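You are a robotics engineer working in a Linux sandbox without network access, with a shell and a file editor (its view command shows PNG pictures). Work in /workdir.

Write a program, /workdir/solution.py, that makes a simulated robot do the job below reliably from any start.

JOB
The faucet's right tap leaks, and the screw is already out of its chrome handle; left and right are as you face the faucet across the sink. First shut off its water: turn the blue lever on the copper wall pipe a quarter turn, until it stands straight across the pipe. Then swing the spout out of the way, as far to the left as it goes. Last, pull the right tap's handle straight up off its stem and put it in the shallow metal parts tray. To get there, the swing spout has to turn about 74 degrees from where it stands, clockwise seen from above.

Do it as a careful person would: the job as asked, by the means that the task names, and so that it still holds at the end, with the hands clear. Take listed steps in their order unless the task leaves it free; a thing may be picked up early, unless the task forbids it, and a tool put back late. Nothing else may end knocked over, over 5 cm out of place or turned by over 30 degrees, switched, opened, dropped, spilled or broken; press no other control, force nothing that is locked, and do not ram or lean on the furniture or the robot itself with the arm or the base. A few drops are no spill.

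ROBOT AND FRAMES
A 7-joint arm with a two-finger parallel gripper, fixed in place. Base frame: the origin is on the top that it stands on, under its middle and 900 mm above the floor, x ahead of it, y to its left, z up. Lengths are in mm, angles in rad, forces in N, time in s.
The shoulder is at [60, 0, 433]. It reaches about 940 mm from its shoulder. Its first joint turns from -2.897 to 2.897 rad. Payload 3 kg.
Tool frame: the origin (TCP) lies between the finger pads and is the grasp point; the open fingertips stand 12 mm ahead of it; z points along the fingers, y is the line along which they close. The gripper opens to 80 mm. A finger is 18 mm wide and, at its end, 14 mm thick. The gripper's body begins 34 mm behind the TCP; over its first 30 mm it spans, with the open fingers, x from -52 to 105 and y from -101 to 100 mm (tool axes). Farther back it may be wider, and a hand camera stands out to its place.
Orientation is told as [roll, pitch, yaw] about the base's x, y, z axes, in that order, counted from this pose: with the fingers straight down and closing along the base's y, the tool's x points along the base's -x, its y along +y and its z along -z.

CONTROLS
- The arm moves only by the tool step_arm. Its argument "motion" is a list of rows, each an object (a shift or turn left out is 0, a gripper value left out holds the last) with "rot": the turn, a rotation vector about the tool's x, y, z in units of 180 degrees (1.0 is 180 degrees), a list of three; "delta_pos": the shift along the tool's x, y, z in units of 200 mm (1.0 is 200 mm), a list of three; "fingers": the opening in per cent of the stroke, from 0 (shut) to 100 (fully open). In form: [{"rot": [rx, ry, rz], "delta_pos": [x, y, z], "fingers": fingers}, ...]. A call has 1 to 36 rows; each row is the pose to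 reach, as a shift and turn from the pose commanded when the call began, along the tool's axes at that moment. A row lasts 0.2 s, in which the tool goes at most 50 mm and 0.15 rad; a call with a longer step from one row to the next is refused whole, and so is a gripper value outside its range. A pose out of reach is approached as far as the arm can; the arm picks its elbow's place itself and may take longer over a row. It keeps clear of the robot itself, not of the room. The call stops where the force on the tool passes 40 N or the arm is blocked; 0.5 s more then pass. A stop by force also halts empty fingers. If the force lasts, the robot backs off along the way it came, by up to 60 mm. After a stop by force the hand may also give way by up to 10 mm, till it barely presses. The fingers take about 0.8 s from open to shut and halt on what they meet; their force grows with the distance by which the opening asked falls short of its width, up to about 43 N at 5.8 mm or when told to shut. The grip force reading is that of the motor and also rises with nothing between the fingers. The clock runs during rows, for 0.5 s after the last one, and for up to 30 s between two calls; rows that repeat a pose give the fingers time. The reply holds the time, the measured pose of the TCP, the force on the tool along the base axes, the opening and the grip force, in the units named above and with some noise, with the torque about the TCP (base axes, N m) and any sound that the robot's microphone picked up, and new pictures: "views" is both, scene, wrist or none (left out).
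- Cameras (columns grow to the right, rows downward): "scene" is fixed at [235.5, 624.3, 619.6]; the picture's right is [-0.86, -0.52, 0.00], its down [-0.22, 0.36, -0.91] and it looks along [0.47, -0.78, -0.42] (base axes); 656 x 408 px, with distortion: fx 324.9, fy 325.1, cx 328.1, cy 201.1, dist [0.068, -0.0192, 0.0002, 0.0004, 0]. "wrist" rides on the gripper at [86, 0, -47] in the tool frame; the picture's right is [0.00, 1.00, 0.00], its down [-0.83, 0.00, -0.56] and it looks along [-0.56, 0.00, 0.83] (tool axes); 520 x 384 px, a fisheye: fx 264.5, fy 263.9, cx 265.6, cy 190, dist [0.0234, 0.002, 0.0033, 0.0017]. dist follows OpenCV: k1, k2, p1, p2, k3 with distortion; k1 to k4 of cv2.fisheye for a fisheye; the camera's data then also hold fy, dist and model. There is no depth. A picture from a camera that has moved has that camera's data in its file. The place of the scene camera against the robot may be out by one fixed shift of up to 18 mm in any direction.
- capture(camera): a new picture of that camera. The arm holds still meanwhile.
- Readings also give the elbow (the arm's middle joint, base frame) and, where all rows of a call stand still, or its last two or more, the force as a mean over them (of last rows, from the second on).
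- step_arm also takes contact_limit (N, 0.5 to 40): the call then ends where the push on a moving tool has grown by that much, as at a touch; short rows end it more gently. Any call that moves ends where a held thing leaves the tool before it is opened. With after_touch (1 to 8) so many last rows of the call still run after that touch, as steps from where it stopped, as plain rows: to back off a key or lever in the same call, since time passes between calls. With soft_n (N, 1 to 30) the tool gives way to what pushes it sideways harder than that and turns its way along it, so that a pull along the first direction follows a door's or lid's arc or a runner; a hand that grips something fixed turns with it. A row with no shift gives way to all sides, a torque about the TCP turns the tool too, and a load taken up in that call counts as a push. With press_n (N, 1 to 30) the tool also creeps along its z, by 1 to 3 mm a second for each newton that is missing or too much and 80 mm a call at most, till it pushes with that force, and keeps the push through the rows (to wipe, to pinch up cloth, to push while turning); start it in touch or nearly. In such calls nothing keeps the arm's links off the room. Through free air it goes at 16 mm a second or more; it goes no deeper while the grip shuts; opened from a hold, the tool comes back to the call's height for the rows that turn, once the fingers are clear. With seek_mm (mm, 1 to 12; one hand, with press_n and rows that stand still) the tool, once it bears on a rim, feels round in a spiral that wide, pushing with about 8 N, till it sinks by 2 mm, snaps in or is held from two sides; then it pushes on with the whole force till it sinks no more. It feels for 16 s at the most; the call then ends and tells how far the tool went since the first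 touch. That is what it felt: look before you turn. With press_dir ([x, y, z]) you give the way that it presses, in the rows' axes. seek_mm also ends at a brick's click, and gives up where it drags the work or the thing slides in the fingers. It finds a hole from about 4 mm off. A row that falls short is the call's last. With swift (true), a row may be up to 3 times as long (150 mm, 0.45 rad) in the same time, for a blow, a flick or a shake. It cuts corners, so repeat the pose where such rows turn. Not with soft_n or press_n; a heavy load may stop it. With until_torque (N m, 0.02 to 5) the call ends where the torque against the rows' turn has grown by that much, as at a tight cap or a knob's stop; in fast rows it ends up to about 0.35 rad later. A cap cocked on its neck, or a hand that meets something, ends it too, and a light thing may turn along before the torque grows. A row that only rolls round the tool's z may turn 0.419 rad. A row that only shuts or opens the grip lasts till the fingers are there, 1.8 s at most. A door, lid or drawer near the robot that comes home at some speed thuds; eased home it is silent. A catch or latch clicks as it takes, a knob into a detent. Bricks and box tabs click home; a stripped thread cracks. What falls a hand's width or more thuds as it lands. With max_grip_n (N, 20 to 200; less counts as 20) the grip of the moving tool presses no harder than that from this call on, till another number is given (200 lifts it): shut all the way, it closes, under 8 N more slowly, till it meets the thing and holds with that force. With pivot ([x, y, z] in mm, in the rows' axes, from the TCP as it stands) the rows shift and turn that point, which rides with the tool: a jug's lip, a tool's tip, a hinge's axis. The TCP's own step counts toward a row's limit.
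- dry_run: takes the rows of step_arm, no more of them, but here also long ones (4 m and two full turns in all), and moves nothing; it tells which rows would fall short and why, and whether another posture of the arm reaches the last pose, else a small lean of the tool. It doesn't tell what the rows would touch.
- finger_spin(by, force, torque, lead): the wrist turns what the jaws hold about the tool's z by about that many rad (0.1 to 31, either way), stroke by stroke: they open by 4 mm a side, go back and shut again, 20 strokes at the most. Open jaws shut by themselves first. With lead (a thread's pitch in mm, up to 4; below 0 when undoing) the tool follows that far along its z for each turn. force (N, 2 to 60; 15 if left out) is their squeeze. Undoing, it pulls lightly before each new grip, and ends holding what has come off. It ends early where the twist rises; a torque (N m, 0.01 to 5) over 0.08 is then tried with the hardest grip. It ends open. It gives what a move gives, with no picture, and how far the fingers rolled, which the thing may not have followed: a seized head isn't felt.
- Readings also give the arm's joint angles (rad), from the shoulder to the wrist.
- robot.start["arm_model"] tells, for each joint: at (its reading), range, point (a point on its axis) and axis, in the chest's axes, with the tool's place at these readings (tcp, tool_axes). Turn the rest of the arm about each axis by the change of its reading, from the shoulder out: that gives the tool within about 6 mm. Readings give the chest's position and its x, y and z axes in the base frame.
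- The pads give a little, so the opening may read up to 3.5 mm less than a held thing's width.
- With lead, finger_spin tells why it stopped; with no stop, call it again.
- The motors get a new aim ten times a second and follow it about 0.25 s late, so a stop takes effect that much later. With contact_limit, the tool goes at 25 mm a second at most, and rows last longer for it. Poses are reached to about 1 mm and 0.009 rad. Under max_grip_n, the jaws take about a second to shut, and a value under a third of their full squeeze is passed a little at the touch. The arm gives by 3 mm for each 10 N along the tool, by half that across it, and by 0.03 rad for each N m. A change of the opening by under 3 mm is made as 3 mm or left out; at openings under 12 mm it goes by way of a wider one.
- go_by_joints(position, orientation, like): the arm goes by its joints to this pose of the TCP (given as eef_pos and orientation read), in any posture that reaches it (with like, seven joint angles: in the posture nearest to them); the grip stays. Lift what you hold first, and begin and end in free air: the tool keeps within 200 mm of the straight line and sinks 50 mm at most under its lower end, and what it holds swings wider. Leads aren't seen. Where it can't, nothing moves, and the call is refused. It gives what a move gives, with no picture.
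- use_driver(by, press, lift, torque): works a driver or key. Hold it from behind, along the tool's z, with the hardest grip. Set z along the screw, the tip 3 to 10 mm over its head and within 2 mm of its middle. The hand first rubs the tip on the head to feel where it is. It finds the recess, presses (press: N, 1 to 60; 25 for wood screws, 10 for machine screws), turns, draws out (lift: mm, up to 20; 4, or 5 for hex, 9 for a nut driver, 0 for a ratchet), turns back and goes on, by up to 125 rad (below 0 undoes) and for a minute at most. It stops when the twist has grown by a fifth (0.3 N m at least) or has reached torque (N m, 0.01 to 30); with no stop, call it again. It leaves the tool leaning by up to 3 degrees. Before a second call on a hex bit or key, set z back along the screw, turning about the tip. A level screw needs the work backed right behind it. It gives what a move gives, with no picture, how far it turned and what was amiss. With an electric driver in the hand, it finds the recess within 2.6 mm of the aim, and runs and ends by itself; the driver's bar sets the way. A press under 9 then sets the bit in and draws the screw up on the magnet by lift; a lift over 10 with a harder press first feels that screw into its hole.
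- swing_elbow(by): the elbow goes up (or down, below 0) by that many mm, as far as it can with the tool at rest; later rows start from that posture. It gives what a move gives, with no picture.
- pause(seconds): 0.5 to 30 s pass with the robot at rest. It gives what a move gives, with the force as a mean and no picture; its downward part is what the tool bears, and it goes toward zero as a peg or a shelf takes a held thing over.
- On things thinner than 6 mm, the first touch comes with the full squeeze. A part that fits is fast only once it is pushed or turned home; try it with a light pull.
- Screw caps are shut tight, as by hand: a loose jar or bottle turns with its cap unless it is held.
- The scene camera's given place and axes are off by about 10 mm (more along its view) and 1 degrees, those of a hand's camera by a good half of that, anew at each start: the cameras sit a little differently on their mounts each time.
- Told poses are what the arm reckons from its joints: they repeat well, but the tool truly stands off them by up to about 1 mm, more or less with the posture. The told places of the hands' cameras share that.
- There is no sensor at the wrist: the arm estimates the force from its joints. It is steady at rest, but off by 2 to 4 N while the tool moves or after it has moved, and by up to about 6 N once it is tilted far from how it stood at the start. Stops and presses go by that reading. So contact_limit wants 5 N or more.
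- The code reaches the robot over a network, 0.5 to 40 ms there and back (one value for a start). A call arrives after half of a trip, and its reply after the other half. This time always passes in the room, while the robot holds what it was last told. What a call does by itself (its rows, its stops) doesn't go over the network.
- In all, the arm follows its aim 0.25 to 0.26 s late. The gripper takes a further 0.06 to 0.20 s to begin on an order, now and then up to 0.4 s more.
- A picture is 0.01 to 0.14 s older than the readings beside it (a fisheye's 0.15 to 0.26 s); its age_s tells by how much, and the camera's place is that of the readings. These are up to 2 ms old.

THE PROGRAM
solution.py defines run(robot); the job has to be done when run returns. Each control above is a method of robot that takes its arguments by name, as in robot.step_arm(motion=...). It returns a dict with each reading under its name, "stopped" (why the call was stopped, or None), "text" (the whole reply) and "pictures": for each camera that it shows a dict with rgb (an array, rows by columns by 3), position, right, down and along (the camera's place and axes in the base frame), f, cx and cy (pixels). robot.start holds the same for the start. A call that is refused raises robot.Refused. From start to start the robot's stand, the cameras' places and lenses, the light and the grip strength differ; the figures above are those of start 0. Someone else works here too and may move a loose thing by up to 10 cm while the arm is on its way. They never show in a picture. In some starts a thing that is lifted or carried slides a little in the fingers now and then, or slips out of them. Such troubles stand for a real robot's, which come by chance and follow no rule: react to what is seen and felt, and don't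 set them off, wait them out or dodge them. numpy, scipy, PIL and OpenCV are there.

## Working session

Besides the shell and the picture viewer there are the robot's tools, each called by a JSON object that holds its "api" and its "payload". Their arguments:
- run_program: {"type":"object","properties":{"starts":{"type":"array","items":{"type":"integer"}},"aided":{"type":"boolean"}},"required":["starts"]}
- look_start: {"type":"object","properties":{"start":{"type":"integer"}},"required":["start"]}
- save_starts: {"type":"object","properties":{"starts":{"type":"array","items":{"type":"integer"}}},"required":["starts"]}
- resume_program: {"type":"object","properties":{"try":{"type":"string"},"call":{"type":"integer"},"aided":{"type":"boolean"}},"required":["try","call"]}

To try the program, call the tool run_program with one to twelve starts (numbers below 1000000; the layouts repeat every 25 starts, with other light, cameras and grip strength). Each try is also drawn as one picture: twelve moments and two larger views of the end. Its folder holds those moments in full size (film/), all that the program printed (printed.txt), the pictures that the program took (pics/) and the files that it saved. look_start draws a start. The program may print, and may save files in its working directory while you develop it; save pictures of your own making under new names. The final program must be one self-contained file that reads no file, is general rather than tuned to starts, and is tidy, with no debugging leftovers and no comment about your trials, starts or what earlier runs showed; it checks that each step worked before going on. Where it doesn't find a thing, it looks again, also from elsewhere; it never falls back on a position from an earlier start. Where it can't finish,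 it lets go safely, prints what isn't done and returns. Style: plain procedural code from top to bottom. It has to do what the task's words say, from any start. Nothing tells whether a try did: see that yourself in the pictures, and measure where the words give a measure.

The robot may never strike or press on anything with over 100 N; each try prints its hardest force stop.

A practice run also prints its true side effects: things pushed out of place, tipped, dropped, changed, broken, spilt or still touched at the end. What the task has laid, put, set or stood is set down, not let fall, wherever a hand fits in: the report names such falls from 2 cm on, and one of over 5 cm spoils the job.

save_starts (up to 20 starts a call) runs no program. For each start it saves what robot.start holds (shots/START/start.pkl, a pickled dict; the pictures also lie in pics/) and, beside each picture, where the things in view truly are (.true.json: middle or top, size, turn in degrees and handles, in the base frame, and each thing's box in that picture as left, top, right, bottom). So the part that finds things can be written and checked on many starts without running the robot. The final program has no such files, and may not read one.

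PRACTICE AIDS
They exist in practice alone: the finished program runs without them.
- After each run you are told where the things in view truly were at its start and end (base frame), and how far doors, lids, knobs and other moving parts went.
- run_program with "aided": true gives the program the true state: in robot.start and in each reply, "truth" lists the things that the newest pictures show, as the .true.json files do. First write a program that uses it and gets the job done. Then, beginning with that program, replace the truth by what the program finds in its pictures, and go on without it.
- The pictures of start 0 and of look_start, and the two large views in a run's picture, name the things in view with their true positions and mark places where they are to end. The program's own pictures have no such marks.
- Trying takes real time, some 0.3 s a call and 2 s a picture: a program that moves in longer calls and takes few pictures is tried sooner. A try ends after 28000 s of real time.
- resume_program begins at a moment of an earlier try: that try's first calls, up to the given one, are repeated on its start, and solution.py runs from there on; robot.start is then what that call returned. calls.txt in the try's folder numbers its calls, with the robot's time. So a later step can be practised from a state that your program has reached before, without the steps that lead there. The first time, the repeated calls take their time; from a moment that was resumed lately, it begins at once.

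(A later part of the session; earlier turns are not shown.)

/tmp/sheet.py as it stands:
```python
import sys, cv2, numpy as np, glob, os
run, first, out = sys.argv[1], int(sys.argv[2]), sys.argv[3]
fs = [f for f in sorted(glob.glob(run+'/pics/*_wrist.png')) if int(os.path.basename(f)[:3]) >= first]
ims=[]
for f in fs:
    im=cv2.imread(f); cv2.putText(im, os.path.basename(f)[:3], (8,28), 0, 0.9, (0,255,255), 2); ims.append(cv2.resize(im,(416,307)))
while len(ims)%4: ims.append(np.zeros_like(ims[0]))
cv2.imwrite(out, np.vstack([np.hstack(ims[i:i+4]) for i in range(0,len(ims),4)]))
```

{"api": "run_program", "payload": {"starts": [131,132,133,134,135,136,137,138,139,140,141,142]}}

```text
start 131: the program ran to its end; ended at 160 s after 116 calls; force stops 0; side effects: none; picture: runs/032_start131/film.png
truly, at the start (base frame, mm): cold shut-off valve middle [286.0, -597.0, 285.0], turned to 90.0 degrees (shut 0.0, open 90.0); swing spout middle [613.0, -145.0, 121.0], turned to 17.0 degrees (shut -60.0, open 60.0); spout outlet middle [539.0, -106.0, 137.0], turned to 0.0 degrees (shut 0.0, open 0.0)
truly, at the end (base frame, mm): swing spout middle [689.0, -112.0, 121.0], turned to -60.0 degrees (shut -60.0, open 60.0); cold tap middle [636.0, -213.0, 55.0], turned to 0.0 degrees (shut 0.0, open 180.0); cold tap handle middle [252.0, -397.0, 28.0], turned -135.0 degrees; parts tray middle [244.0, -421.0, 7.0], turned -135.0 degrees; new washer middle [279.0, -428.0, 6.0], turned -135.0 degrees; small o-ring middle [253.0, -450.0, 5.0], turned -135.0 degrees; worn washer middle [226.0, -474.0, 6.0], turned -135.0 degrees; hot shut-off valve middle [395.0, -488.0, 230.0], turned to -0.0 degrees (shut 0.0, open 90.0); flat screwdriver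 middle [170.0, -205.0, 13.0], turned 159.0 degrees; combination wrench middle [92.0, -332.0, 5.0], turned 167.0 degrees; thread tape spool middle [159.0, -534.0, 8.0], turned -135.0 degrees; cold index cap middle [233.0, -587.0, 2.0], turned -135.0 degrees; adjustable spanner middle [14.0, -396.0, 8.0], turned 159.0 degrees; cold handle screw middle [191.0, -629.0, 6.0], turned -135.0 degrees; lid middle [117.0, -612.0, 24.0], turned -135.0 degrees; grease tub middle [117.0, -612.0, 13.0], turned -135.0 degrees
truly, parts that move: cold shut-off valve turns from 0 (shut) to 90 (open) degrees: 90 at the start, -0 to 90 on the way, -0 at the end; swing spout turns from -60 (shut) to 60 (open) degrees: 17 at the start, -60 to 17 on the way, -60 at the end; spout outlet turns from 0 (shut) to 0 (open) degrees: 0 at the start, 0 to 0 on the way, 0 at the end; hot shut-off valve turns from 0 (shut) to 90 (open) degrees: -0 at the start, -0 to -0 on the way, -0 at the end; aerators drawer slides from 0 (shut) to 115 (open) mm: 0 at the start, 0 to 0 on the way, 0 at the end; nuts drawer slides from 0 (shut) to 115 (open) mm: 0 at the start, 0 to 0 on the way, 0 at the end; caps drawer slides from 0 (shut) to 115 (open) mm: 0 at the start, 0 to 0 on the way, 0 at the end; cold tap turns from 0 (shut) to 180 (open) degrees: 0 at the start, 0 to 0 on the way, 0 at the end
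Done: shut the valve
Done: swing the spout to the left
Done: put the handle in the tray

start 132: the program ran to its end; ended at 169 s after 114 calls; force stops 0; side effects: none; picture: runs/032_start132/film.png
truly, at the start (base frame, mm): cold shut-off valve middle [562.0, 392.0, 285.0], turned to 90.0 degrees (shut 0.0, open 90.0); swing spout middle [110.0, 719.0, 121.0], turned to 17.0 degrees (shut -60.0, open 60.0); hot shut-off valve middle [452.0, 502.0, 230.0], turned to -0.0 degrees (shut 0.0, open 90.0); adjustable spanner middle [361.0, 120.0, 8.0], turned -111.0 degrees; long flat-nose pliers middle [434.0, 31.0, 8.0], turned -125.0 degrees; combination wrench middle [297.0, 198.0, 5.0], turned -103.0 degrees
truly, at the end (base frame, mm): cold shut-off valve middle [600.0, 354.0, 230.0], turned to -0.0 degrees (shut 0.0, open 90.0); swing spout middle [77.0, 795.0, 121.0], turned to -60.0 degrees (shut -60.0, open 60.0); cold tap middle [177.0, 742.0, 55.0], turned to 0.0 degrees (shut 0.0, open 180.0); cold tap handle middle [377.0, 344.0, 28.0], turned -45.0 degrees; parts tray middle [385.0, 350.0, 7.0], turned -45.0 degrees; small o-ring middle [415.0, 359.0, 5.0], turned -45.0 degrees; new washer middle [392.0, 386.0, 6.0], turned -45.0 degrees; new washer middle [368.0, 403.0, 6.0], turned -45.0 degrees; worn washer middle [438.0, 333.0, 6.0], turned -45.0 degrees; hot shut-off valve middle [452.0, 502.0, 230.0], turned to -0.0 degrees (shut 0.0, open 90.0); thread tape spool middle [498.0, 265.0, 8.0], turned -45.0 degrees; combination wrench middle [297.0, 198.0, 5.0], turned -103.0 degrees; flat screwdriver middle [169.0, 276.0, 13.0], turned -111.0 degrees; cold index cap middle [551.0, 340.0, 2.0], turned -45.0 degrees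; lid middle [576.0, 223.0, 24.0], turned -45.0 degrees; adjustable spanner middle [361.0, 120.0, 8.0], turned -111.0 degrees
truly, parts that move: cold shut-off valve turns from 0 (shut) to 90 (open) degrees: 90 at the start, -0 to 90 on the way, -0 at the end; swing spout turns from -60 (shut) to 60 (open) degrees: 17 at the start, -60 to 17 on the way, -60 at the end; hot shut-off valve turns from 0 (shut) to 90 (open) degrees: -0 at the start, -0 to -0 on the way, -0 at the end; spout outlet turns from 0 (shut) to 0 (open) degrees: 0 at the start, 0 to 0 on the way, 0 at the end; aerators drawer slides from 0 (shut) to 115 (open) mm: 0 at the start, 0 to 0 on the way, 0 at the end; nuts drawer slides from 0 (shut) to 115 (open) mm: 0 at the start, 0 to 0 on the way, 0 at the end; caps drawer slides from 0 (shut) to 115 (open) mm: 0 at the start, 0 to 0 on the way, 0 at the end; cold tap turns from 0 (shut) to 180 (open) degrees: 0 at the start, 0 to 0 on the way, 0 at the end
Done: shut the valve
Done: swing the spout to the left
Done: put the handle in the tray

start 133: the program ran to its end; ended at 163 s after 109 calls; force stops 0; side effects: none; picture: runs/032_start133/film.png
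truly, at the start (base frame, mm): cold shut-off valve middle [703.0, 251.0, 285.0], turned to 90.0 degrees (shut 0.0, open 90.0); swing spout middle [251.0, 578.0, 121.0], turned to 17.0 degrees (shut -60.0, open 60.0); hot shut-off valve middle [594.0, 360.0, 230.0], turned to -0.0 degrees (shut 0.0, open 90.0)
truly, at the end (base frame, mm): cold shut-off valve middle [742.0, 212.0, 230.0], turned to -0.0 degrees (shut 0.0, open 90.0); swing spout middle [218.0, 654.0, 121.0], turned to -60.0 degrees (shut -60.0, open 60.0); cold tap middle [319.0, 601.0, 55.0], turned to 0.0 degrees (shut 0.0, open 180.0); cold tap handle middle [499.0, 221.0, 28.0], turned -48.0 degrees; parts tray middle [527.0, 209.0, 7.0], turned -45.0 degrees; new washer middle [534.0, 244.0, 6.0], turned -45.0 degrees; small o-ring middle [556.0, 217.0, 5.0], turned -45.0 degrees; worn washer middle [580.0, 191.0, 6.0], turned -45.0 degrees; hot shut-off valve middle [594.0, 360.0, 230.0], turned to -0.0 degrees (shut 0.0, open 90.0); flat screwdriver middle [311.0, 134.0, 13.0], turned -111.0 degrees; combination wrench middle [438.0, 57.0, 5.0], turned -103.0 degrees; thread tape spool middle [640.0, 124.0, 8.0], turned -45.0 degrees; cold index cap middle [693.0, 198.0, 2.0], turned -45.0 degrees; adjustable spanner middle [502.0, -21.0, 8.0], turned -111.0 degrees; cold handle screw middle [735.0, 156.0, 6.0], turned -45.0 degrees; lid middle [718.0, 82.0, 24.0], turned -45.0 degrees
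truly, parts that move: cold shut-off valve turns from 0 (shut) to 90 (open) degrees: 90 at the start, -0 to 90 on the way, -0 at the end; swing spout turns from -60 (shut) to 60 (open) degrees: 17 at the start, -60 to 17 on the way, -60 at the end; hot shut-off valve turns from 0 (shut) to 90 (open) degrees: -0 at the start, -0 to -0 on the way, -0 at the end; spout outlet turns from 0 (shut) to 0 (open) degrees: 0 at the start, 0 to 0 on the way, 0 at the end; aerators drawer slides from 0 (shut) to 115 (open) mm: 0 at the start, 0 to 0 on the way, 0 at the end; nuts drawer slides from 0 (shut) to 115 (open) mm: 0 at the start, 0 to 0 on the way, 0 at the end; caps drawer slides from 0 (shut) to 115 (open) mm: 0 at the start, 0 to 0 on the way, 0 at the end; cold tap turns from 0 (shut) to 180 (open) degrees: 0 at the start, 0 to 0 on the way, 0 at the end
Done: shut the valve
Done: swing the spout to the left
Done: put the handle in the tray

start 134: the program ran to its end; ended at 156 s after 107 calls; force stops 0; side effects: none; picture: runs/032_start134/film.png
truly, at the start (base frame, mm): cold shut-off valve middle [286.0, -597.0, 285.0], turned to 90.0 degrees (shut 0.0, open 90.0); swing spout middle [613.0, -145.0, 121.0], turned to 17.0 degrees (shut -60.0, open 60.0)
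truly, at the end (base frame, mm): cold shut-off valve middle [247.0, -636.0, 230.0], turned to -0.0 degrees (shut 0.0, open 90.0); swing spout middle [689.0, -112.0, 121.0], turned to -60.0 degrees (shut -60.0, open 60.0); cold tap middle [636.0, -213.0, 55.0], turned to 0.0 degrees (shut 0.0, open 180.0); cold tap handle middle [252.0, -398.0, 28.0], turned -135.0 degrees; parts tray middle [244.0, -421.0, 7.0], turned -135.0 degrees; new washer middle [279.0, -428.0, 6.0], turned -135.0 degrees; small o-ring middle [253.0, -450.0, 5.0], turned -135.0 degrees; worn washer middle [226.0, -474.0, 6.0], turned -135.0 degrees; hot shut-off valve middle [395.0, -488.0, 230.0], turned to -0.0 degrees (shut 0.0, open 90.0); flat screwdriver middle [170.0, -205.0, 13.0], turned 159.0 degrees; combination wrench middle [92.0, -332.0, 5.0], turned 167.0 degrees; thread tape spool middle [159.0, -534.0, 8.0], turned -135.0 degrees; cold index cap middle [233.0, -587.0, 2.0], turned -135.0 degrees; adjustable spanner middle [14.0, -396.0, 8.0], turned 159.0 degrees; cold handle screw middle [191.0, -629.0, 6.0], turned -135.0 degrees; lid middle [117.0, -612.0, 24.0], turned -135.0 degrees
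truly, parts that move: cold shut-off valve turns from 0 (shut) to 90 (open) degrees: 90 at the start, -0 to 90 on the way, -0 at the end; swing spout turns from -60 (shut) to 60 (open) degrees: 17 at the start, -60 to 17 on the way, -60 at the end; spout outlet turns from 0 (shut) to 0 (open) degrees: 0 at the start, 0 to 0 on the way, 0 at the end; hot shut-off valve turns from 0 (shut) to 90 (open) degrees: -0 at the start, -0 to -0 on the way, -0 at the end; aerators drawer slides from 0 (shut) to 115 (open) mm: 0 at the start, 0 to 0 on the way, 0 at the end; nuts drawer slides from 0 (shut) to 115 (open) mm: 0 at the start, 0 to 0 on the way, 0 at the end; caps drawer slides from 0 (shut) to 115 (open) mm: 0 at the start, 0 to 0 on the way, 0 at the end; cold tap turns from 0 (shut) to 180 (open) degrees: 0 at the start, 0 to 0 on the way, 0 at the end
Done: shut the valve
Done: swing the spout to the left
Done: put the handle in the tray

start 135: the program ran to its end; ended at 160 s after 108 calls; force stops 0; side effects: none; picture: runs/032_start135/film.png
truly, at the start (base frame, mm): cold shut-off valve middle [562.0, 392.0, 285.0], turned to 90.0 degrees (shut 0.0, open 90.0); swing spout middle [110.0, 719.0, 121.0], turned to 17.0 degrees (shut -60.0, open 60.0); hot shut-off valve middle [452.0, 502.0, 230.0], turned to -0.0 degrees (shut 0.0, open 90.0)
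truly, at the end (base frame, mm): cold shut-off valve middle [600.0, 354.0, 230.0], turned to -0.0 degrees (shut 0.0, open 90.0); swing spout middle [77.0, 795.0, 121.0], turned to -60.0 degrees (shut -60.0, open 60.0); cold tap middle [177.0, 742.0, 55.0], turned to 0.0 degrees (shut 0.0, open 180.0); cold tap handle middle [367.0, 355.0, 28.0], turned -45.0 degrees; parts tray middle [385.0, 350.0, 7.0], turned -45.0 degrees; new washer middle [392.0, 386.0, 6.0], turned -45.0 degrees; small o-ring middle [415.0, 359.0, 5.0], turned -45.0 degrees; worn washer middle [438.0, 333.0, 6.0], turned -45.0 degrees; hot shut-off valve middle [452.0, 502.0, 230.0], turned to -0.0 degrees (shut 0.0, open 90.0); flat screwdriver middle [169.0, 276.0, 13.0], turned -111.0 degrees; thread tape spool middle [498.0, 265.0, 8.0], turned -45.0 degrees; combination wrench middle [297.0, 198.0, 5.0], turned -103.0 degrees; cold index cap middle [551.0, 340.0, 2.0], turned -45.0 degrees; adjustable spanner middle [361.0, 120.0, 8.0], turned -111.0 degrees; lid middle [576.0, 223.0, 24.0], turned -45.0 degrees; cold handle screw middle [594.0, 297.0, 6.0], turned -45.0 degrees
truly, parts that move: cold shut-off valve turns from 0 (shut) to 90 (open) degrees: 90 at the start, -0 to 90 on the way, -0 at the end; swing spout turns from -60 (shut) to 60 (open) degrees: 17 at the start, -60 to 17 on the way, -60 at the end; hot shut-off valve turns from 0 (shut) to 90 (open) degrees: -0 at the start, -0 to -0 on the way, -0 at the end; spout outlet turns from 0 (shut) to 0 (open) degrees: 0 at the start, 0 to 0 on the way, 0 at the end; aerators drawer slides from 0 (shut) to 115 (open) mm: 0 at the start, 0 to 0 on the way, 0 at the end; nuts drawer slides from 0 (shut) to 115 (open) mm: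 0 at the start, 0 to 0 on the way, 0 at the end; caps drawer slides from 0 (shut) to 115 (open) mm: 0 at the start, 0 to 0 on the way, 0 at the end; cold tap turns from 0 (shut) to 180 (open) degrees: 0 at the start, 0 to 0 on the way, 0 at the end
Done: shut the valve
Done: swing the spout to the left
Done: put the handle in the tray

start 136: the program ran to its end; ended at 162 s after 110 calls; force stops 0; side effects: none; picture: runs/032_start136/film.png
truly, at the start (base frame, mm): cold shut-off valve middle [703.0, 251.0, 285.0], turned to 90.0 degrees (shut 0.0, open 90.0); swing spout middle [251.0, 578.0, 121.0], turned to 17.0 degrees (shut -60.0, open 60.0); hot shut-off valve middle [594.0, 360.0, 230.0], turned to -0.0 degrees (shut 0.0, open 90.0)
truly, at the end (base frame, mm): cold shut-off valve middle [742.0, 212.0, 230.0], turned to -0.0 degrees (shut 0.0, open 90.0); swing spout middle [218.0, 654.0, 121.0], turned to -60.0 degrees (shut -60.0, open 60.0); cold tap middle [319.0, 601.0, 55.0], turned to 0.0 degrees (shut 0.0, open 180.0); cold tap handle middle [497.0, 219.0, 28.0], turned -45.0 degrees; parts tray middle [527.0, 209.0, 7.0], turned -45.0 degrees; new washer middle [534.0, 244.0, 6.0], turned -45.0 degrees; small o-ring middle [556.0, 217.0, 5.0], turned -45.0 degrees; worn washer middle [580.0, 191.0, 6.0], turned -45.0 degrees; hot shut-off valve middle [594.0, 360.0, 230.0], turned to -0.0 degrees (shut 0.0, open 90.0); flat screwdriver middle [311.0, 134.0, 13.0], turned -111.0 degrees; combination wrench middle [438.0, 57.0, 5.0], turned -103.0 degrees; thread tape spool middle [640.0, 124.0, 8.0], turned -45.0 degrees; cold index cap middle [693.0, 198.0, 2.0], turned -45.0 degrees; adjustable spanner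 middle [502.0, -21.0, 8.0], turned -111.0 degrees; cold handle screw middle [735.0, 156.0, 6.0], turned -45.0 degrees; lid middle [718.0, 82.0, 24.0], turned -45.0 degrees
truly, parts that move: cold shut-off valve turns from 0 (shut) to 90 (open) degrees: 90 at the start, -0 to 90 on the way, -0 at the end; swing spout turns from -60 (shut) to 60 (open) degrees: 17 at the start, -60 to 17 on the way, -60 at the end; hot shut-off valve turns from 0 (shut) to 90 (open) degrees: -0 at the start, -0 to -0 on the way, -0 at the end; spout outlet turns from 0 (shut) to 0 (open) degrees: 0 at the start, 0 to 0 on the way, 0 at the end; aerators drawer slides from 0 (shut) to 115 (open) mm: 0 at the start, 0 to 0 on the way, 0 at the end; nuts drawer slides from 0 (shut) to 115 (open) mm: 0 at the start, 0 to 0 on the way, 0 at the end; caps drawer slides from 0 (shut) to 115 (open) mm: 0 at the start, 0 to 0 on the way, 0 at the end; cold tap turns from 0 (shut) to 180 (open) degrees: 0 at the start, 0 to 0 on the way, 0 at the end
Done: shut the valve
Done: swing the spout to the left
Done: put the handle in the tray

start 137: the program ran to its end; ended at 157 s after 106 calls; force stops 0; side effects: none; picture: runs/032_start137/film.png
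truly, at the start (base frame, mm): cold shut-off valve middle [674.0, -120.0, 285.0], turned to 90.0 degrees (shut 0.0, open 90.0); swing spout middle [586.0, 430.0, 121.0], turned to 17.0 degrees (shut -60.0, open 60.0); hot shut-off valve middle [674.0, 35.0, 230.0], turned to -0.0 degrees (shut 0.0, open 90.0)
truly, at the end (base frame, mm): cold shut-off valve middle [674.0, -175.0, 230.0], turned to -0.0 degrees (shut 0.0, open 90.0); swing spout middle [617.0, 508.0, 121.0], turned to -60.0 degrees (shut -60.0, open 60.0); cold tap middle [650.0, 399.0, 55.0], turned to 0.0 degrees (shut 0.0, open 180.0); cold tap handle middle [509.0, 2.0, 28.0], turned -90.0 degrees; parts tray middle [520.0, -25.0, 7.0], turned -90.0 degrees; new washer middle [550.0, -5.0, 6.0], turned -90.0 degrees; small o-ring middle [547.0, -40.0, 5.0], turned -90.0 degrees; worn washer middle [545.0, -75.0, 6.0], turned -90.0 degrees; hot shut-off valve middle [674.0, 35.0, 230.0], turned to -0.0 degrees (shut 0.0, open 90.0); flat screwdriver middle [315.0, 75.0, 13.0], turned -156.0 degrees; combination wrench middle [350.0, -70.0, 5.0], turned -148.0 degrees; thread tape spool middle [540.0, -165.0, 8.0], turned -90.0 degrees; cold index cap middle [630.0, -150.0, 2.0], turned -90.0 degrees; adjustable spanner middle [340.0, -170.0, 8.0], turned -156.0 degrees; cold handle screw middle [630.0, -210.0, 6.0], turned -90.0 degrees; lid middle [565.0, -250.0, 24.0], turned -90.0 degrees
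truly, parts that move: cold shut-off valve turns from 0 (shut) to 90 (open) degrees: 90 at the start, -0 to 90 on the way, -0 at the end; swing spout turns from -60 (shut) to 60 (open) degrees: 17 at the start, -60 to 17 on the way, -60 at the end; hot shut-off valve turns from 0 (shut) to 90 (open) degrees: -0 at the start, -0 to -0 on the way, -0 at the end; spout outlet turns from 0 (shut) to 0 (open) degrees: 0 at the start, 0 to 0 on the way, 0 at the end; aerators drawer slides from 0 (shut) to 115 (open) mm: 0 at the start, 0 to 0 on the way, 0 at the end; nuts drawer slides from 0 (shut) to 115 (open) mm: 0 at the start, 0 to 0 on the way, 0 at the end; caps drawer slides from 0 (shut) to 115 (open) mm: 0 at the start, 0 to 0 on the way, 0 at the end; cold tap turns from 0 (shut) to 180 (open) degrees: 0 at the start, 0 to 0 on the way, 0 at the end
Done: shut the valve
Done: swing the spout to the left
Done: put the handle in the tray

start 138: the program ran to its end; ended at 167 s after 115 calls; force stops 0; side effects: none; picture: runs/032_start138/film.png
truly, at the start (base frame, mm): cold shut-off valve middle [703.0, 251.0, 285.0], turned to 90.0 degrees (shut 0.0, open 90.0); swing spout middle [251.0, 578.0, 121.0], turned to 17.0 degrees (shut -60.0, open 60.0); hot shut-off valve middle [594.0, 360.0, 230.0], turned to -0.0 degrees (shut 0.0, open 90.0)
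truly, at the end (base frame, mm): cold shut-off valve middle [742.0, 212.0, 230.0], turned to -0.0 degrees (shut 0.0, open 90.0); swing spout middle [218.0, 654.0, 121.0], turned to -60.0 degrees (shut -60.0, open 60.0); cold tap middle [319.0, 601.0, 55.0], turned to 0.0 degrees (shut 0.0, open 180.0); cold tap handle middle [498.0, 220.0, 28.0], turned -45.0 degrees; parts tray middle [527.0, 209.0, 7.0], turned -45.0 degrees; new washer middle [534.0, 244.0, 6.0], turned -45.0 degrees; small o-ring middle [556.0, 217.0, 5.0], turned -45.0 degrees; worn washer middle [580.0, 191.0, 6.0], turned -45.0 degrees; hot shut-off valve middle [594.0, 360.0, 230.0], turned to -0.0 degrees (shut 0.0, open 90.0); flat screwdriver middle [311.0, 134.0, 13.0], turned -111.0 degrees; combination wrench middle [438.0, 57.0, 5.0], turned -103.0 degrees; thread tape spool middle [640.0, 124.0, 8.0], turned -45.0 degrees; cold index cap middle [693.0, 198.0, 2.0], turned -45.0 degrees; adjustable spanner middle [502.0, -21.0, 8.0], turned -111.0 degrees; cold handle screw middle [735.0, 156.0, 6.0], turned -45.0 degrees; lid middle [718.0, 82.0, 24.0], turned -45.0 degrees
truly, parts that move: cold shut-off valve turns from 0 (shut) to 90 (open) degrees: 90 at the start, -0 to 90 on the way, -0 at the end; swing spout turns from -60 (shut) to 60 (open) degrees: 17 at the start, -60 to 17 on the way, -60 at the end; hot shut-off valve turns from 0 (shut) to 90 (open) degrees: -0 at the start, -0 to -0 on the way, -0 at the end; spout outlet turns from 0 (shut) to 0 (open) degrees: 0 at the start, 0 to 0 on the way, 0 at the end; aerators drawer slides from 0 (shut) to 115 (open) mm: 0 at the start, 0 to 0 on the way, 0 at the end; nuts drawer slides from 0 (shut) to 115 (open) mm: 0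 at the start, 0 to 0 on the way, 0 at the end; caps drawer slides from 0 (shut) to 115 (open) mm: 0 at the start, 0 to 0 on the way, 0 at the end; cold tap turns from 0 (shut) to 180 (open) degrees: 0 at the start, 0 to 0 on the way, 0 at the end
Done: shut the valve
Done: swing the spout to the left
Done: put the handle in the tray

start 139: the program ran to its end; ended at 153 s after 99 calls; force stops 1, the hardest at 40 N; side effects: none; picture: runs/032_start139/film.png
truly, at the start (base frame, mm): cold shut-off valve middle [562.0, 392.0, 285.0], turned to 90.0 degrees (shut 0.0, open 90.0); swing spout middle [110.0, 719.0, 121.0], turned to 17.0 degrees (shut -60.0, open 60.0)
truly, at the end (base frame, mm): cold shut-off valve middle [600.0, 353.0, 230.0], turned to -0.0 degrees (shut 0.0, open 90.0); swing spout middle [77.0, 795.0, 121.0], turned to -60.0 degrees (shut -60.0, open 60.0); cold tap middle [177.0, 742.0, 55.0], turned to 0.0 degrees (shut 0.0, open 180.0); cold tap handle middle [365.0, 359.0, 28.0], turned -51.0 degrees; parts tray middle [385.0, 350.0, 7.0], turned -45.0 degrees; new washer middle [392.0, 385.0, 6.0], turned -45.0 degrees; small o-ring middle [415.0, 359.0, 5.0], turned -45.0 degrees; worn washer middle [438.0, 332.0, 6.0], turned -45.0 degrees; hot shut-off valve middle [452.0, 501.0, 230.0], turned to -0.0 degrees (shut 0.0, open 90.0); flat screwdriver middle [169.0, 276.0, 13.0], turned -111.0 degrees; thread tape spool middle [499.0, 265.0, 8.0], turned -45.0 degrees; combination wrench middle [297.0, 198.0, 5.0], turned -103.0 degrees; cold index cap middle [552.0, 339.0, 2.0], turned -45.0 degrees; adjustable spanner middle [361.0, 120.0, 8.0], turned -111.0 degrees; cold handle screw middle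 [594.0, 297.0, 6.0], turned -45.0 degrees; lid middle [576.0, 223.0, 24.0], turned -45.0 degrees
truly, parts that move: cold shut-off valve turns from 0 (shut) to 90 (open) degrees: 90 at the start, -0 to 90 on the way, -0 at the end; swing spout turns from -60 (shut) to 60 (open) degrees: 17 at the start, -60 to 17 on the way, -60 at the end; hot shut-off valve turns from 0 (shut) to 90 (open) degrees: -0 at the start, -0 to -0 on the way, -0 at the end; spout outlet turns from 0 (shut) to 0 (open) degrees: 0 at the start, 0 to 0 on the way, 0 at the end; aerators drawer slides from 0 (shut) to 115 (open) mm: 0 at the start, 0 to 0 on the way, 0 at the end; nuts drawer slides from 0 (shut) to 115 (open) mm: 0 at the start, 0 to 0 on the way, 0 at the end; caps drawer slides from 0 (shut) to 115 (open) mm: 0 at the start, 0 to 0 on the way, 0 at the end; cold tap turns from 0 (shut) to 180 (open) degrees: 0 at the start, 0 to 0 on the way, 0 at the end
Done: shut the valve
Done: swing the spout to the left
Done: put the handle in the tray

start 140: the program ran to its end; ended at 165 s after 111 calls; force stops 0; side effects: none; picture: runs/032_start140/film.png
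truly, at the start (base frame, mm): cold shut-off valve middle [703.0, 251.0, 285.0], turned to 90.0 degrees (shut 0.0, open 90.0); swing spout middle [251.0, 578.0, 121.0], turned to 17.0 degrees (shut -60.0, open 60.0)
truly, at the end (base frame, mm): cold shut-off valve middle [742.0, 212.0, 230.0], turned to -0.0 degrees (shut 0.0, open 90.0); swing spout middle [218.0, 654.0, 121.0], turned to -60.0 degrees (shut -60.0, open 60.0); cold tap middle [319.0, 601.0, 55.0], turned to 0.0 degrees (shut 0.0, open 180.0); cold tap handle middle [509.0, 211.0, 28.0], turned -45.0 degrees; parts tray middle [527.0, 209.0, 7.0], turned -45.0 degrees; new washer middle [534.0, 244.0, 6.0], turned -45.0 degrees; small o-ring middle [556.0, 217.0, 5.0], turned -45.0 degrees; worn washer middle [580.0, 191.0, 6.0], turned -45.0 degrees; hot shut-off valve middle [594.0, 360.0, 230.0], turned to -0.0 degrees (shut 0.0, open 90.0); flat screwdriver middle [311.0, 134.0, 13.0], turned -111.0 degrees; thread tape spool middle [640.0, 124.0, 8.0], turned -45.0 degrees; combination wrench middle [438.0, 57.0, 5.0], turned -103.0 degrees; cold index cap middle [693.0, 198.0, 2.0], turned -45.0 degrees; adjustable spanner middle [502.0, -21.0, 8.0], turned -111.0 degrees; lid middle [718.0, 82.0, 24.0], turned -45.0 degrees; cold handle screw middle [735.0, 156.0, 6.0], turned -45.0 degrees
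truly, parts that move: cold shut-off valve turns from 0 (shut) to 90 (open) degrees: 90 at the start, -0 to 90 on the way, -0 at the end; swing spout turns from -60 (shut) to 60 (open) degrees: 17 at the start, -60 to 17 on the way, -60 at the end; spout outlet turns from 0 (shut) to 0 (open) degrees: 0 at the start, 0 to 0 on the way, 0 at the end; hot shut-off valve turns from 0 (shut) to 90 (open) degrees: -0 at the start, -0 to -0 on the way, -0 at the end; aerators drawer slides from 0 (shut) to 115 (open) mm: 0 at the start, 0 to 0 on the way, 0 at the end; nuts drawer slides from 0 (shut) to 115 (open) mm: 0 at the start, 0 to 0 on the way, 0 at the end; caps drawer slides from 0 (shut) to 115 (open) mm: 0 at the start, 0 to 0 on the way, 0 at the end; cold tap turns from 0 (shut) to 180 (open) degrees: 0 at the start, 0 to 0 on the way, 0 at the end
Done: shut the valve
Done: swing the spout to the left
Done: put the handle in the tray

start 141: the program ran to its end; ended at 164 s after 111 calls; force stops 0; side effects: none; picture: runs/032_start141/film.png
truly, at the start (base frame, mm): cold shut-off valve middle [562.0, 392.0, 285.0], turned to 90.0 degrees (shut 0.0, open 90.0); swing spout middle [110.0, 719.0, 121.0], turned to 17.0 degrees (shut -60.0, open 60.0)
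truly, at the end (base frame, mm): cold shut-off valve middle [600.0, 353.0, 230.0], turned to -0.0 degrees (shut 0.0, open 90.0); swing spout middle [77.0, 795.0, 121.0], turned to -60.0 degrees (shut -60.0, open 60.0); cold tap middle [177.0, 742.0, 55.0], turned to 0.0 degrees (shut 0.0, open 180.0); cold tap handle middle [359.0, 361.0, 28.0], turned -45.0 degrees; parts tray middle [385.0, 350.0, 7.0], turned -45.0 degrees; new washer middle [392.0, 385.0, 6.0], turned -45.0 degrees; small o-ring middle [415.0, 359.0, 5.0], turned -45.0 degrees; worn washer middle [438.0, 332.0, 6.0], turned -45.0 degrees; hot shut-off valve middle [452.0, 501.0, 230.0], turned to -0.0 degrees (shut 0.0, open 90.0); flat screwdriver middle [169.0, 276.0, 13.0], turned -111.0 degrees; combination wrench middle [297.0, 198.0, 5.0], turned -103.0 degrees; thread tape spool middle [499.0, 265.0, 8.0], turned -45.0 degrees; cold index cap middle [552.0, 339.0, 2.0], turned -45.0 degrees; adjustable spanner middle [361.0, 120.0, 8.0], turned -111.0 degrees; cold handle screw middle [594.0, 297.0, 6.0], turned -45.0 degrees; lid middle [576.0, 223.0, 24.0], turned -45.0 degrees
truly, parts that move: cold shut-off valve turns from 0 (shut) to 90 (open) degrees: 90 at the start, -0 to 90 on the way, -0 at the end; swing spout turns from -60 (shut) to 60 (open) degrees: 17 at the start, -60 to 17 on the way, -60 at the end; hot shut-off valve turns from 0 (shut) to 90 (open) degrees: -0 at the start, -0 to -0 on the way, -0 at the end; spout outlet turns from 0 (shut) to 0 (open) degrees: 0 at the start, 0 to 0 on the way, 0 at the end; aerators drawer slides from 0 (shut) to 115 (open) mm: 0 at the start, 0 to 0 on the way, 0 at the end; nuts drawer slides from 0 (shut) to 115 (open) mm: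 0 at the start, 0 to 0 on the way, 0 at the end; caps drawer slides from 0 (shut) to 115 (open) mm: 0 at the start, 0 to 0 on the way, 0 at the end; cold tap turns from 0 (shut) to 180 (open) degrees: 0 at the start, 0 to 0 on the way, 0 at the end
Done: shut the valve
Done: swing the spout to the left
Done: put the handle in the tray

start 142: the program ran to its end; ended at 161 s after 112 calls; force stops 0; side effects: none; picture: runs/032_start142/film.png
truly, at the start (base frame, mm): cold shut-off valve middle [703.0, 251.0, 285.0], turned to 90.0 degrees (shut 0.0, open 90.0); swing spout middle [251.0, 578.0, 121.0], turned to 17.0 degrees (shut -60.0, open 60.0)
truly, at the end (base frame, mm): cold shut-off valve middle [742.0, 212.0, 230.0], turned to -0.0 degrees (shut 0.0, open 90.0); swing spout middle [218.0, 654.0, 121.0], turned to -60.0 degrees (shut -60.0, open 60.0); cold tap middle [319.0, 601.0, 55.0], turned to 0.0 degrees (shut 0.0, open 180.0); cold tap handle middle [514.0, 206.0, 28.0], turned -49.0 degrees; parts tray middle [527.0, 209.0, 7.0], turned -45.0 degrees; new washer middle [534.0, 244.0, 6.0], turned -45.0 degrees; small o-ring middle [556.0, 217.0, 5.0], turned -45.0 degrees; new washer middle [509.0, 262.0, 6.0], turned -45.0 degrees; worn washer middle [580.0, 191.0, 6.0], turned -45.0 degrees; hot shut-off valve middle [594.0, 360.0, 230.0], turned to -0.0 degrees (shut 0.0, open 90.0); thread tape spool middle [640.0, 124.0, 8.0], turned -45.0 degrees; combination wrench middle [438.0, 57.0, 5.0], turned -103.0 degrees; flat screwdriver middle [311.0, 134.0, 13.0], turned -111.0 degrees; cold index cap middle [693.0, 198.0, 2.0], turned -45.0 degrees; adjustable spanner middle [502.0, -21.0, 8.0], turned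 -111.0 degrees; lid middle [718.0, 82.0, 24.0], turned -45.0 degrees
truly, parts that move: cold shut-off valve turns from 0 (shut) to 90 (open) degrees: 90 at the start, -0 to 90 on the way, -0 at the end; swing spout turns from -60 (shut) to 60 (open) degrees: 17 at the start, -60 to 17 on the way, -60 at the end; hot shut-off valve turns from 0 (shut) to 90 (open) degrees: -0 at the start, -0 to -0 on the way, -0 at the end; spout outlet turns from 0 (shut) to 0 (open) degrees: 0 at the start, 0 to 0 on the way, 0 at the end; aerators drawer slides from 0 (shut) to 115 (open) mm: 0 at the start, 0 to 0 on the way, 0 at the end; nuts drawer slides from 0 (shut) to 115 (open) mm: 0 at the start, 0 to 0 on the way, 0 at the end; caps drawer slides from 0 (shut) to 115 (open) mm: 0 at the start, 0 to 0 on the way, 0 at the end; cold tap turns from 0 (shut) to 180 (open) degrees: 0 at the start, 0 to 0 on the way, 0 at the end
Done: shut the valve
Done: swing the spout to the left
Done: put the handle in the tray
```

```bash
cd /workdir && cat runs/032_start139/calls.txt | tr '\n' ';'; echo; ls runs/032_start139/pics | grep png | tr '\n' ' '; echo; for s in $(seq 131 142); do echo $s $(tail -1 runs/032_start$s/calls.txt) captures $(grep -c capture runs/032_start$s/calls.txt) dry $(grep -c dry_run runs/032_start$s/calls.txt); done; python3 /tmp/sheet.py runs/032_start139 20 /tmp/s139.png; cat dev/build.sh; ls dev
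```

```text
1 3.1 s go_by_joints;2 3.1 s capture;3 4.7 s go_by_joints;4 4.7 s capture;5 6.2 s go_by_joints;6 6.2 s capture;7 7.8 s go_by_joints;8 7.8 s capture;9 9.6 s go_by_joints;10 9.6 s capture;11 11.0 s go_by_joints;12 11.0 s capture;13 12.6 s go_by_joints;14 12.6 s capture;15 30.2 s step_arm;16 34.5 s go_by_joints;17 37.3 s step_arm;18 37.3 s capture;19 39.5 s step_arm;20 39.5 s capture;21 41.2 s step_arm;22 42.5 s step_arm;23 46.5 s step_arm;24 50.6 s step_arm;25 51.3 s step_arm;26 52.0 s step_arm;27 52.7 s step_arm;28 53.4 s step_arm;29 54.1 s step_arm;30 54.8 s step_arm;31 55.5 s step_arm;32 56.4 s step_arm;33 57.3 s step_arm;34 59.0 s step_arm;35 60.5 s step_arm;36 62.0 s step_arm;37 62.0 s capture;38 64.5 s step_arm;39 64.5 s capture;40 67.2 s step_arm;41 73.8 s go_by_joints;42 78.0 s step_arm;43 78.0 s capture;44 79.9 s step_arm;45 79.9 s capture;46 82.2 s step_arm;47 83.7 s step_arm;48 87.6 s step_arm;49 91.7 s step_arm;50 92.4 s step_arm;51 93.1 s step_arm;52 93.8 s step_arm;53 94.5 s step_arm;54 95.3 s step_arm;55 96.0 s step_arm;56 96.7 s step_arm;57 97.4 s step_arm;58 98.5 s step_arm;59 100.2 s step_arm;60 101.7 s step_arm;61 102.8 s step_arm;62 102.8 s capture;63 104.9 s step_arm;64 104.9 s capture;65 108.8 s step_arm;66 108.8 s capture;67 111.2 s step_arm;68 111.2 s capture;69 113.6 s step_arm;70 113.6 s capture;71 117.0 s step_arm;72 117.0 s capture;73 119.8 s step_arm;74 119.8 s capture;75 121.7 s step_arm;76 121.8 s capture;77 122.1 s dry_run;78 123.2 s step_arm;79 124.4 s step_arm;80 124.4 s capture;81 125.4 s step_arm;82 128.3 s step_arm;83 129.4 s step_arm;84 135.7 s step_arm;85 136.4 s step_arm;86 136.4 s capture;87 137.4 s step_arm;88 138.1 s step_arm;89 142.1 s step_arm;90 143.3 s step_arm;91 144.4 s step_arm;92 146.0 s step_arm;93 146.9 s step_arm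;94 148.6 s step_arm;95 148.6 s capture;96 151.4 s step_arm;97 151.4 s capture;98 153.4 s step_arm;99 153.4 s capture;
000_scene.png 000_wrist.png 002_wrist.png 004_wrist.png 007_wrist.png 009_wrist.png 011_wrist.png 013_wrist.png 016_wrist.png 022_wrist.png 024_wrist.png 045_wrist.png 047_wrist.png 053_wrist.png 056_wrist.png 076_wrist.png 079_wrist.png 081_wrist.png 084_wrist.png 086_wrist.png 088_wrist.png 091_wrist.png 093_wrist.png 097_wrist.png 105_wrist.png 115_wrist.png 118_wrist.png 120_wrist.png 
131 116 160.3 s capture captures 26 dry 1
132 114 168.5 s capture captures 26 dry 1
133 109 163.4 s capture captures 26 dry 1
134 107 156.1 s capture captures 26 dry 1
135 108 160.0 s capture captures 26 dry 1
136 110 162.5 s capture captures 26 dry 1
137 106 156.8 s capture captures 26 dry 1
138 115 166.7 s capture captures 27 dry 1
139 99 153.4 s capture captures 26 dry 1
140 111 165.3 s capture captures 26 dry 1
141 111 163.7 s capture captures 26 dry 1
142 112 160.7 s capture captures 26 dry 1
#!/bin/bash
cd /workdir
cat dev/p[1-6]_*.py "$@" > solution.py
python3 -m py_compile solution.py && wc -l solution.py
a.png
b.png
ba.py
ba2.py
base.py
basin_run.py
build.sh
cam.py
collect3.py
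collect_run.py
collect_run2.py
data.py
data2.py
e1.py
e10.py
e11.py
e12.py
e13.py
e14.py
e2.py
e20.py
e21.py
e22.py
e23.py
e24.py
e25.py
e26.py
e27.py
e28.py
e3.py
e4.py
e5.py
e6.py
e7.py
e8.py
e9.py
explore1.py
fits.pkl
grasp_run.py
head.py
inject.py
k2.py
k3.py
k4.py
kin.py
lab.py
lab2.py
lab3.py
lift_run.py
m_scene_0.png
m_scene_18.png
m_scene_9.png
m_wrist_0.png
m_wrist_18.png
m_wrist_9.png
mk.py
mont.py
obs.pkl
old
p1_head.py
p2_cam.py
p3_find.py
p4_handle.py
p5_arm.py
p6_job.py
slip_run.py
sum.py
t1.py
t2.py
t3.py
t4.py
t5.py
t6.py
t7.py
t_swing.py
t_tray.py
tmp_consts.py
touch_run.py
wrap.py
x4.npy
xs.pkl
```

View /tmp/s139.png

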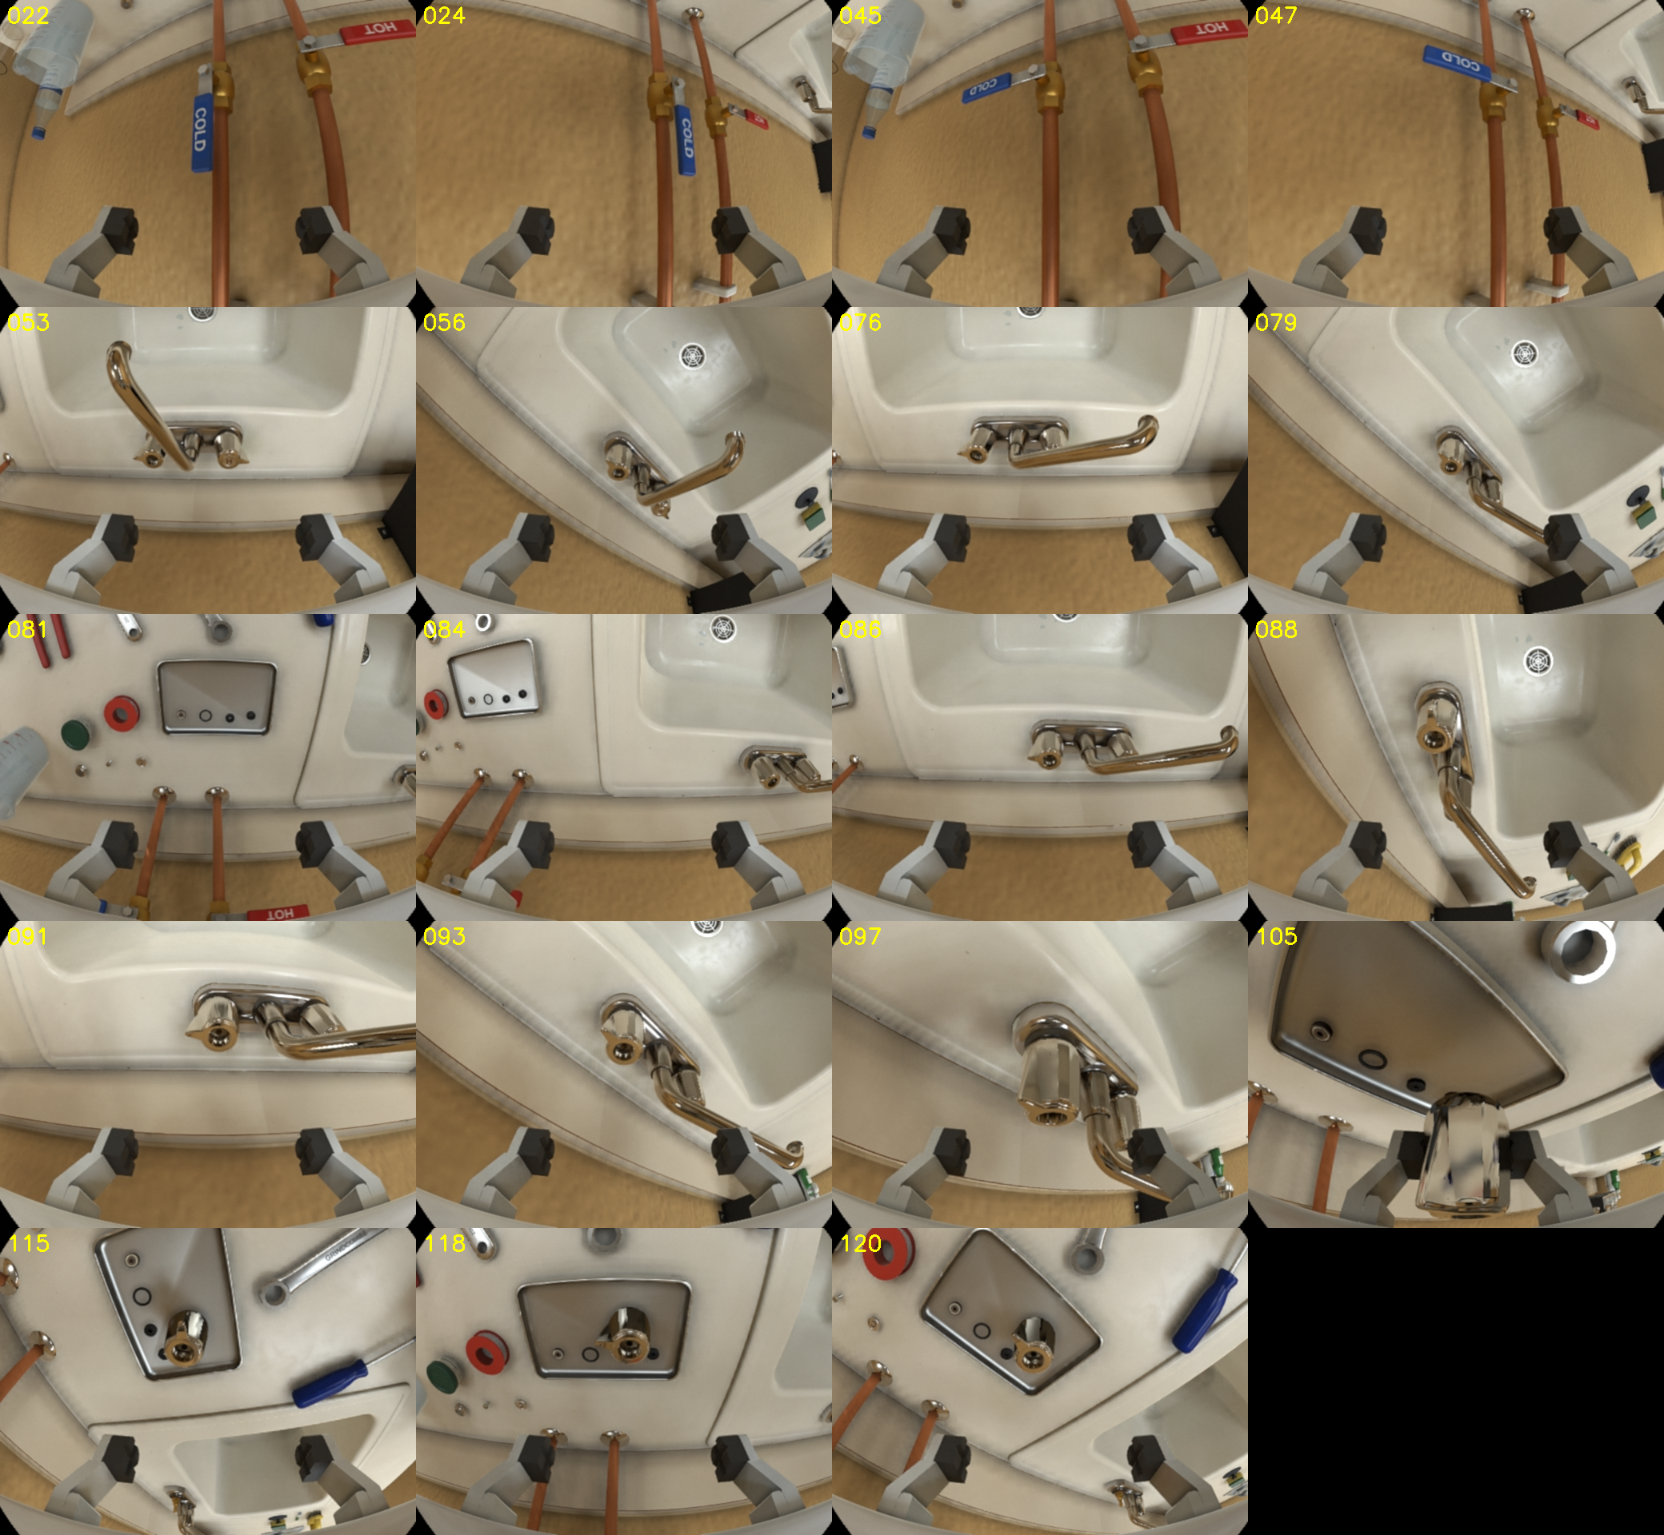

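```bash
cd /workdir && cp solution.py dev/final_solution.py && cat > solution.py <<'E'
def run(robot):
    print(robot.start["text"][:900])
    print("stopped:", robot.start["stopped"])
E
md5sum dev/final_solution.py
```

```text
05c81c4a2a5f20cf53d361c6e26a124e  dev/final_solution.py
```

{"api": "resume_program", "payload": {"try": "runs/032_start139", "call": 32}}

```text
start 139: the program ran to its end; ended at 56 s after 0 calls; force stops 1, the hardest at 40 N; side effects: cold valve is still touched; picture: runs/033_start139/film.png
truly, at the start (base frame, mm): cold shut-off valve middle [562.0, 392.0, 285.0], turned to 90.0 degrees (shut 0.0, open 90.0); swing spout middle [110.0, 719.0, 121.0], turned to 17.0 degrees (shut -60.0, open 60.0)
truly, at the end (base frame, mm): cold shut-off valve middle [600.0, 353.0, 230.0], turned to -0.0 degrees (shut 0.0, open 90.0); swing spout middle [110.0, 719.0, 121.0], turned to 17.0 degrees (shut -60.0, open 60.0); hot shut-off valve middle [452.0, 501.0, 230.0], turned to -0.0 degrees (shut 0.0, open 90.0); cold handle screw middle [594.0, 297.0, 6.0], turned -45.0 degrees; cold index cap middle [552.0, 339.0, 2.0], turned -45.0 degrees; lid middle [576.0, 223.0, 24.0], turned -45.0 degrees; aerator middle [658.0, 262.0, 5.0], turned -45.0 degrees; grease tub middle [576.0, 223.0, 13.0], turned -45.0 degrees; thread tape spool middle [499.0, 265.0, 8.0], turned -45.0 degrees; measuring jug middle [707.0, 127.0, 73.0], turned -75.0 degrees; worn washer middle [438.0, 332.0, 6.0], turned -45.0 degrees; small o-ring middle [415.0, 359.0, 5.0], turned -45.0 degrees; new washer middle [392.0, 385.0, 6.0], turned -45.0 degrees; parts tray middle [385.0, 350.0, 7.0], turned -45.0 degrees; new washer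 middle [368.0, 403.0, 6.0], turned -45.0 degrees; vinegar bottle middle [856.0, 78.0, 109.0], turned -75.0 degrees
truly, parts that move: cold shut-off valve turns from 0 (shut) to 90 (open) degrees: 90 at the start, -0 to 90 on the way, -0 at the end; swing spout turns from -60 (shut) to 60 (open) degrees: 17 at the start, 17 to 17 on the way, 17 at the end; hot shut-off valve turns from 0 (shut) to 90 (open) degrees: -0 at the start, -0 to -0 on the way, -0 at the end
t: 56.4
eef_pos: [611.9, 343.2, 253.9]
orientation: [0.002, -0.319, 0.787]
force: [-0.6, 0.2, 2.0]
ft_torque: [-0.06, 0.14, -0.09]
width: 0.0
gripper_force: 0.1
joint angles: [-0.03, 0.522, 0.567, 2.049, -0.459, 0.368, 0.052]
elbow: [278.9, 38.0, 671.9]
joints allow a turn about the tool's z of: [2.967, -4.014]
chest position: [0.1, -0.1, 433.0]
chest axes: [[1.0, 0.0, 0.0], [0.0, 1.0, 0.0], [0.0, 0.0, 1.0]]
stops so far: 1, the hardest at 40 N
stopped in row 1: the force on the tool passed its limit at 40 N (the readings are from after the stop); the commanded pose is now the measured one
stopped: stopped in row 1: the force on the tool passed its limit at 40 N (the readings are from after the stop); the commanded pose is now the measured one
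```

```bash
cd /workdir && cp dev/final_solution.py solution.py && md5sum solution.py runs/032_start142/solution.py runs/031_start119/solution.py && python3 -m py_compile solution.py && grep -nE "open\(|truth|pickle|imwrite|\.save|\.load" solution.py; wc -l solution.py
```

```text
05c81c4a2a5f20cf53d361c6e26a124e  solution.py
05c81c4a2a5f20cf53d361c6e26a124e  runs/032_start142/solution.py
05c81c4a2a5f20cf53d361c6e26a124e  runs/031_start119/solution.py
868 solution.py
```

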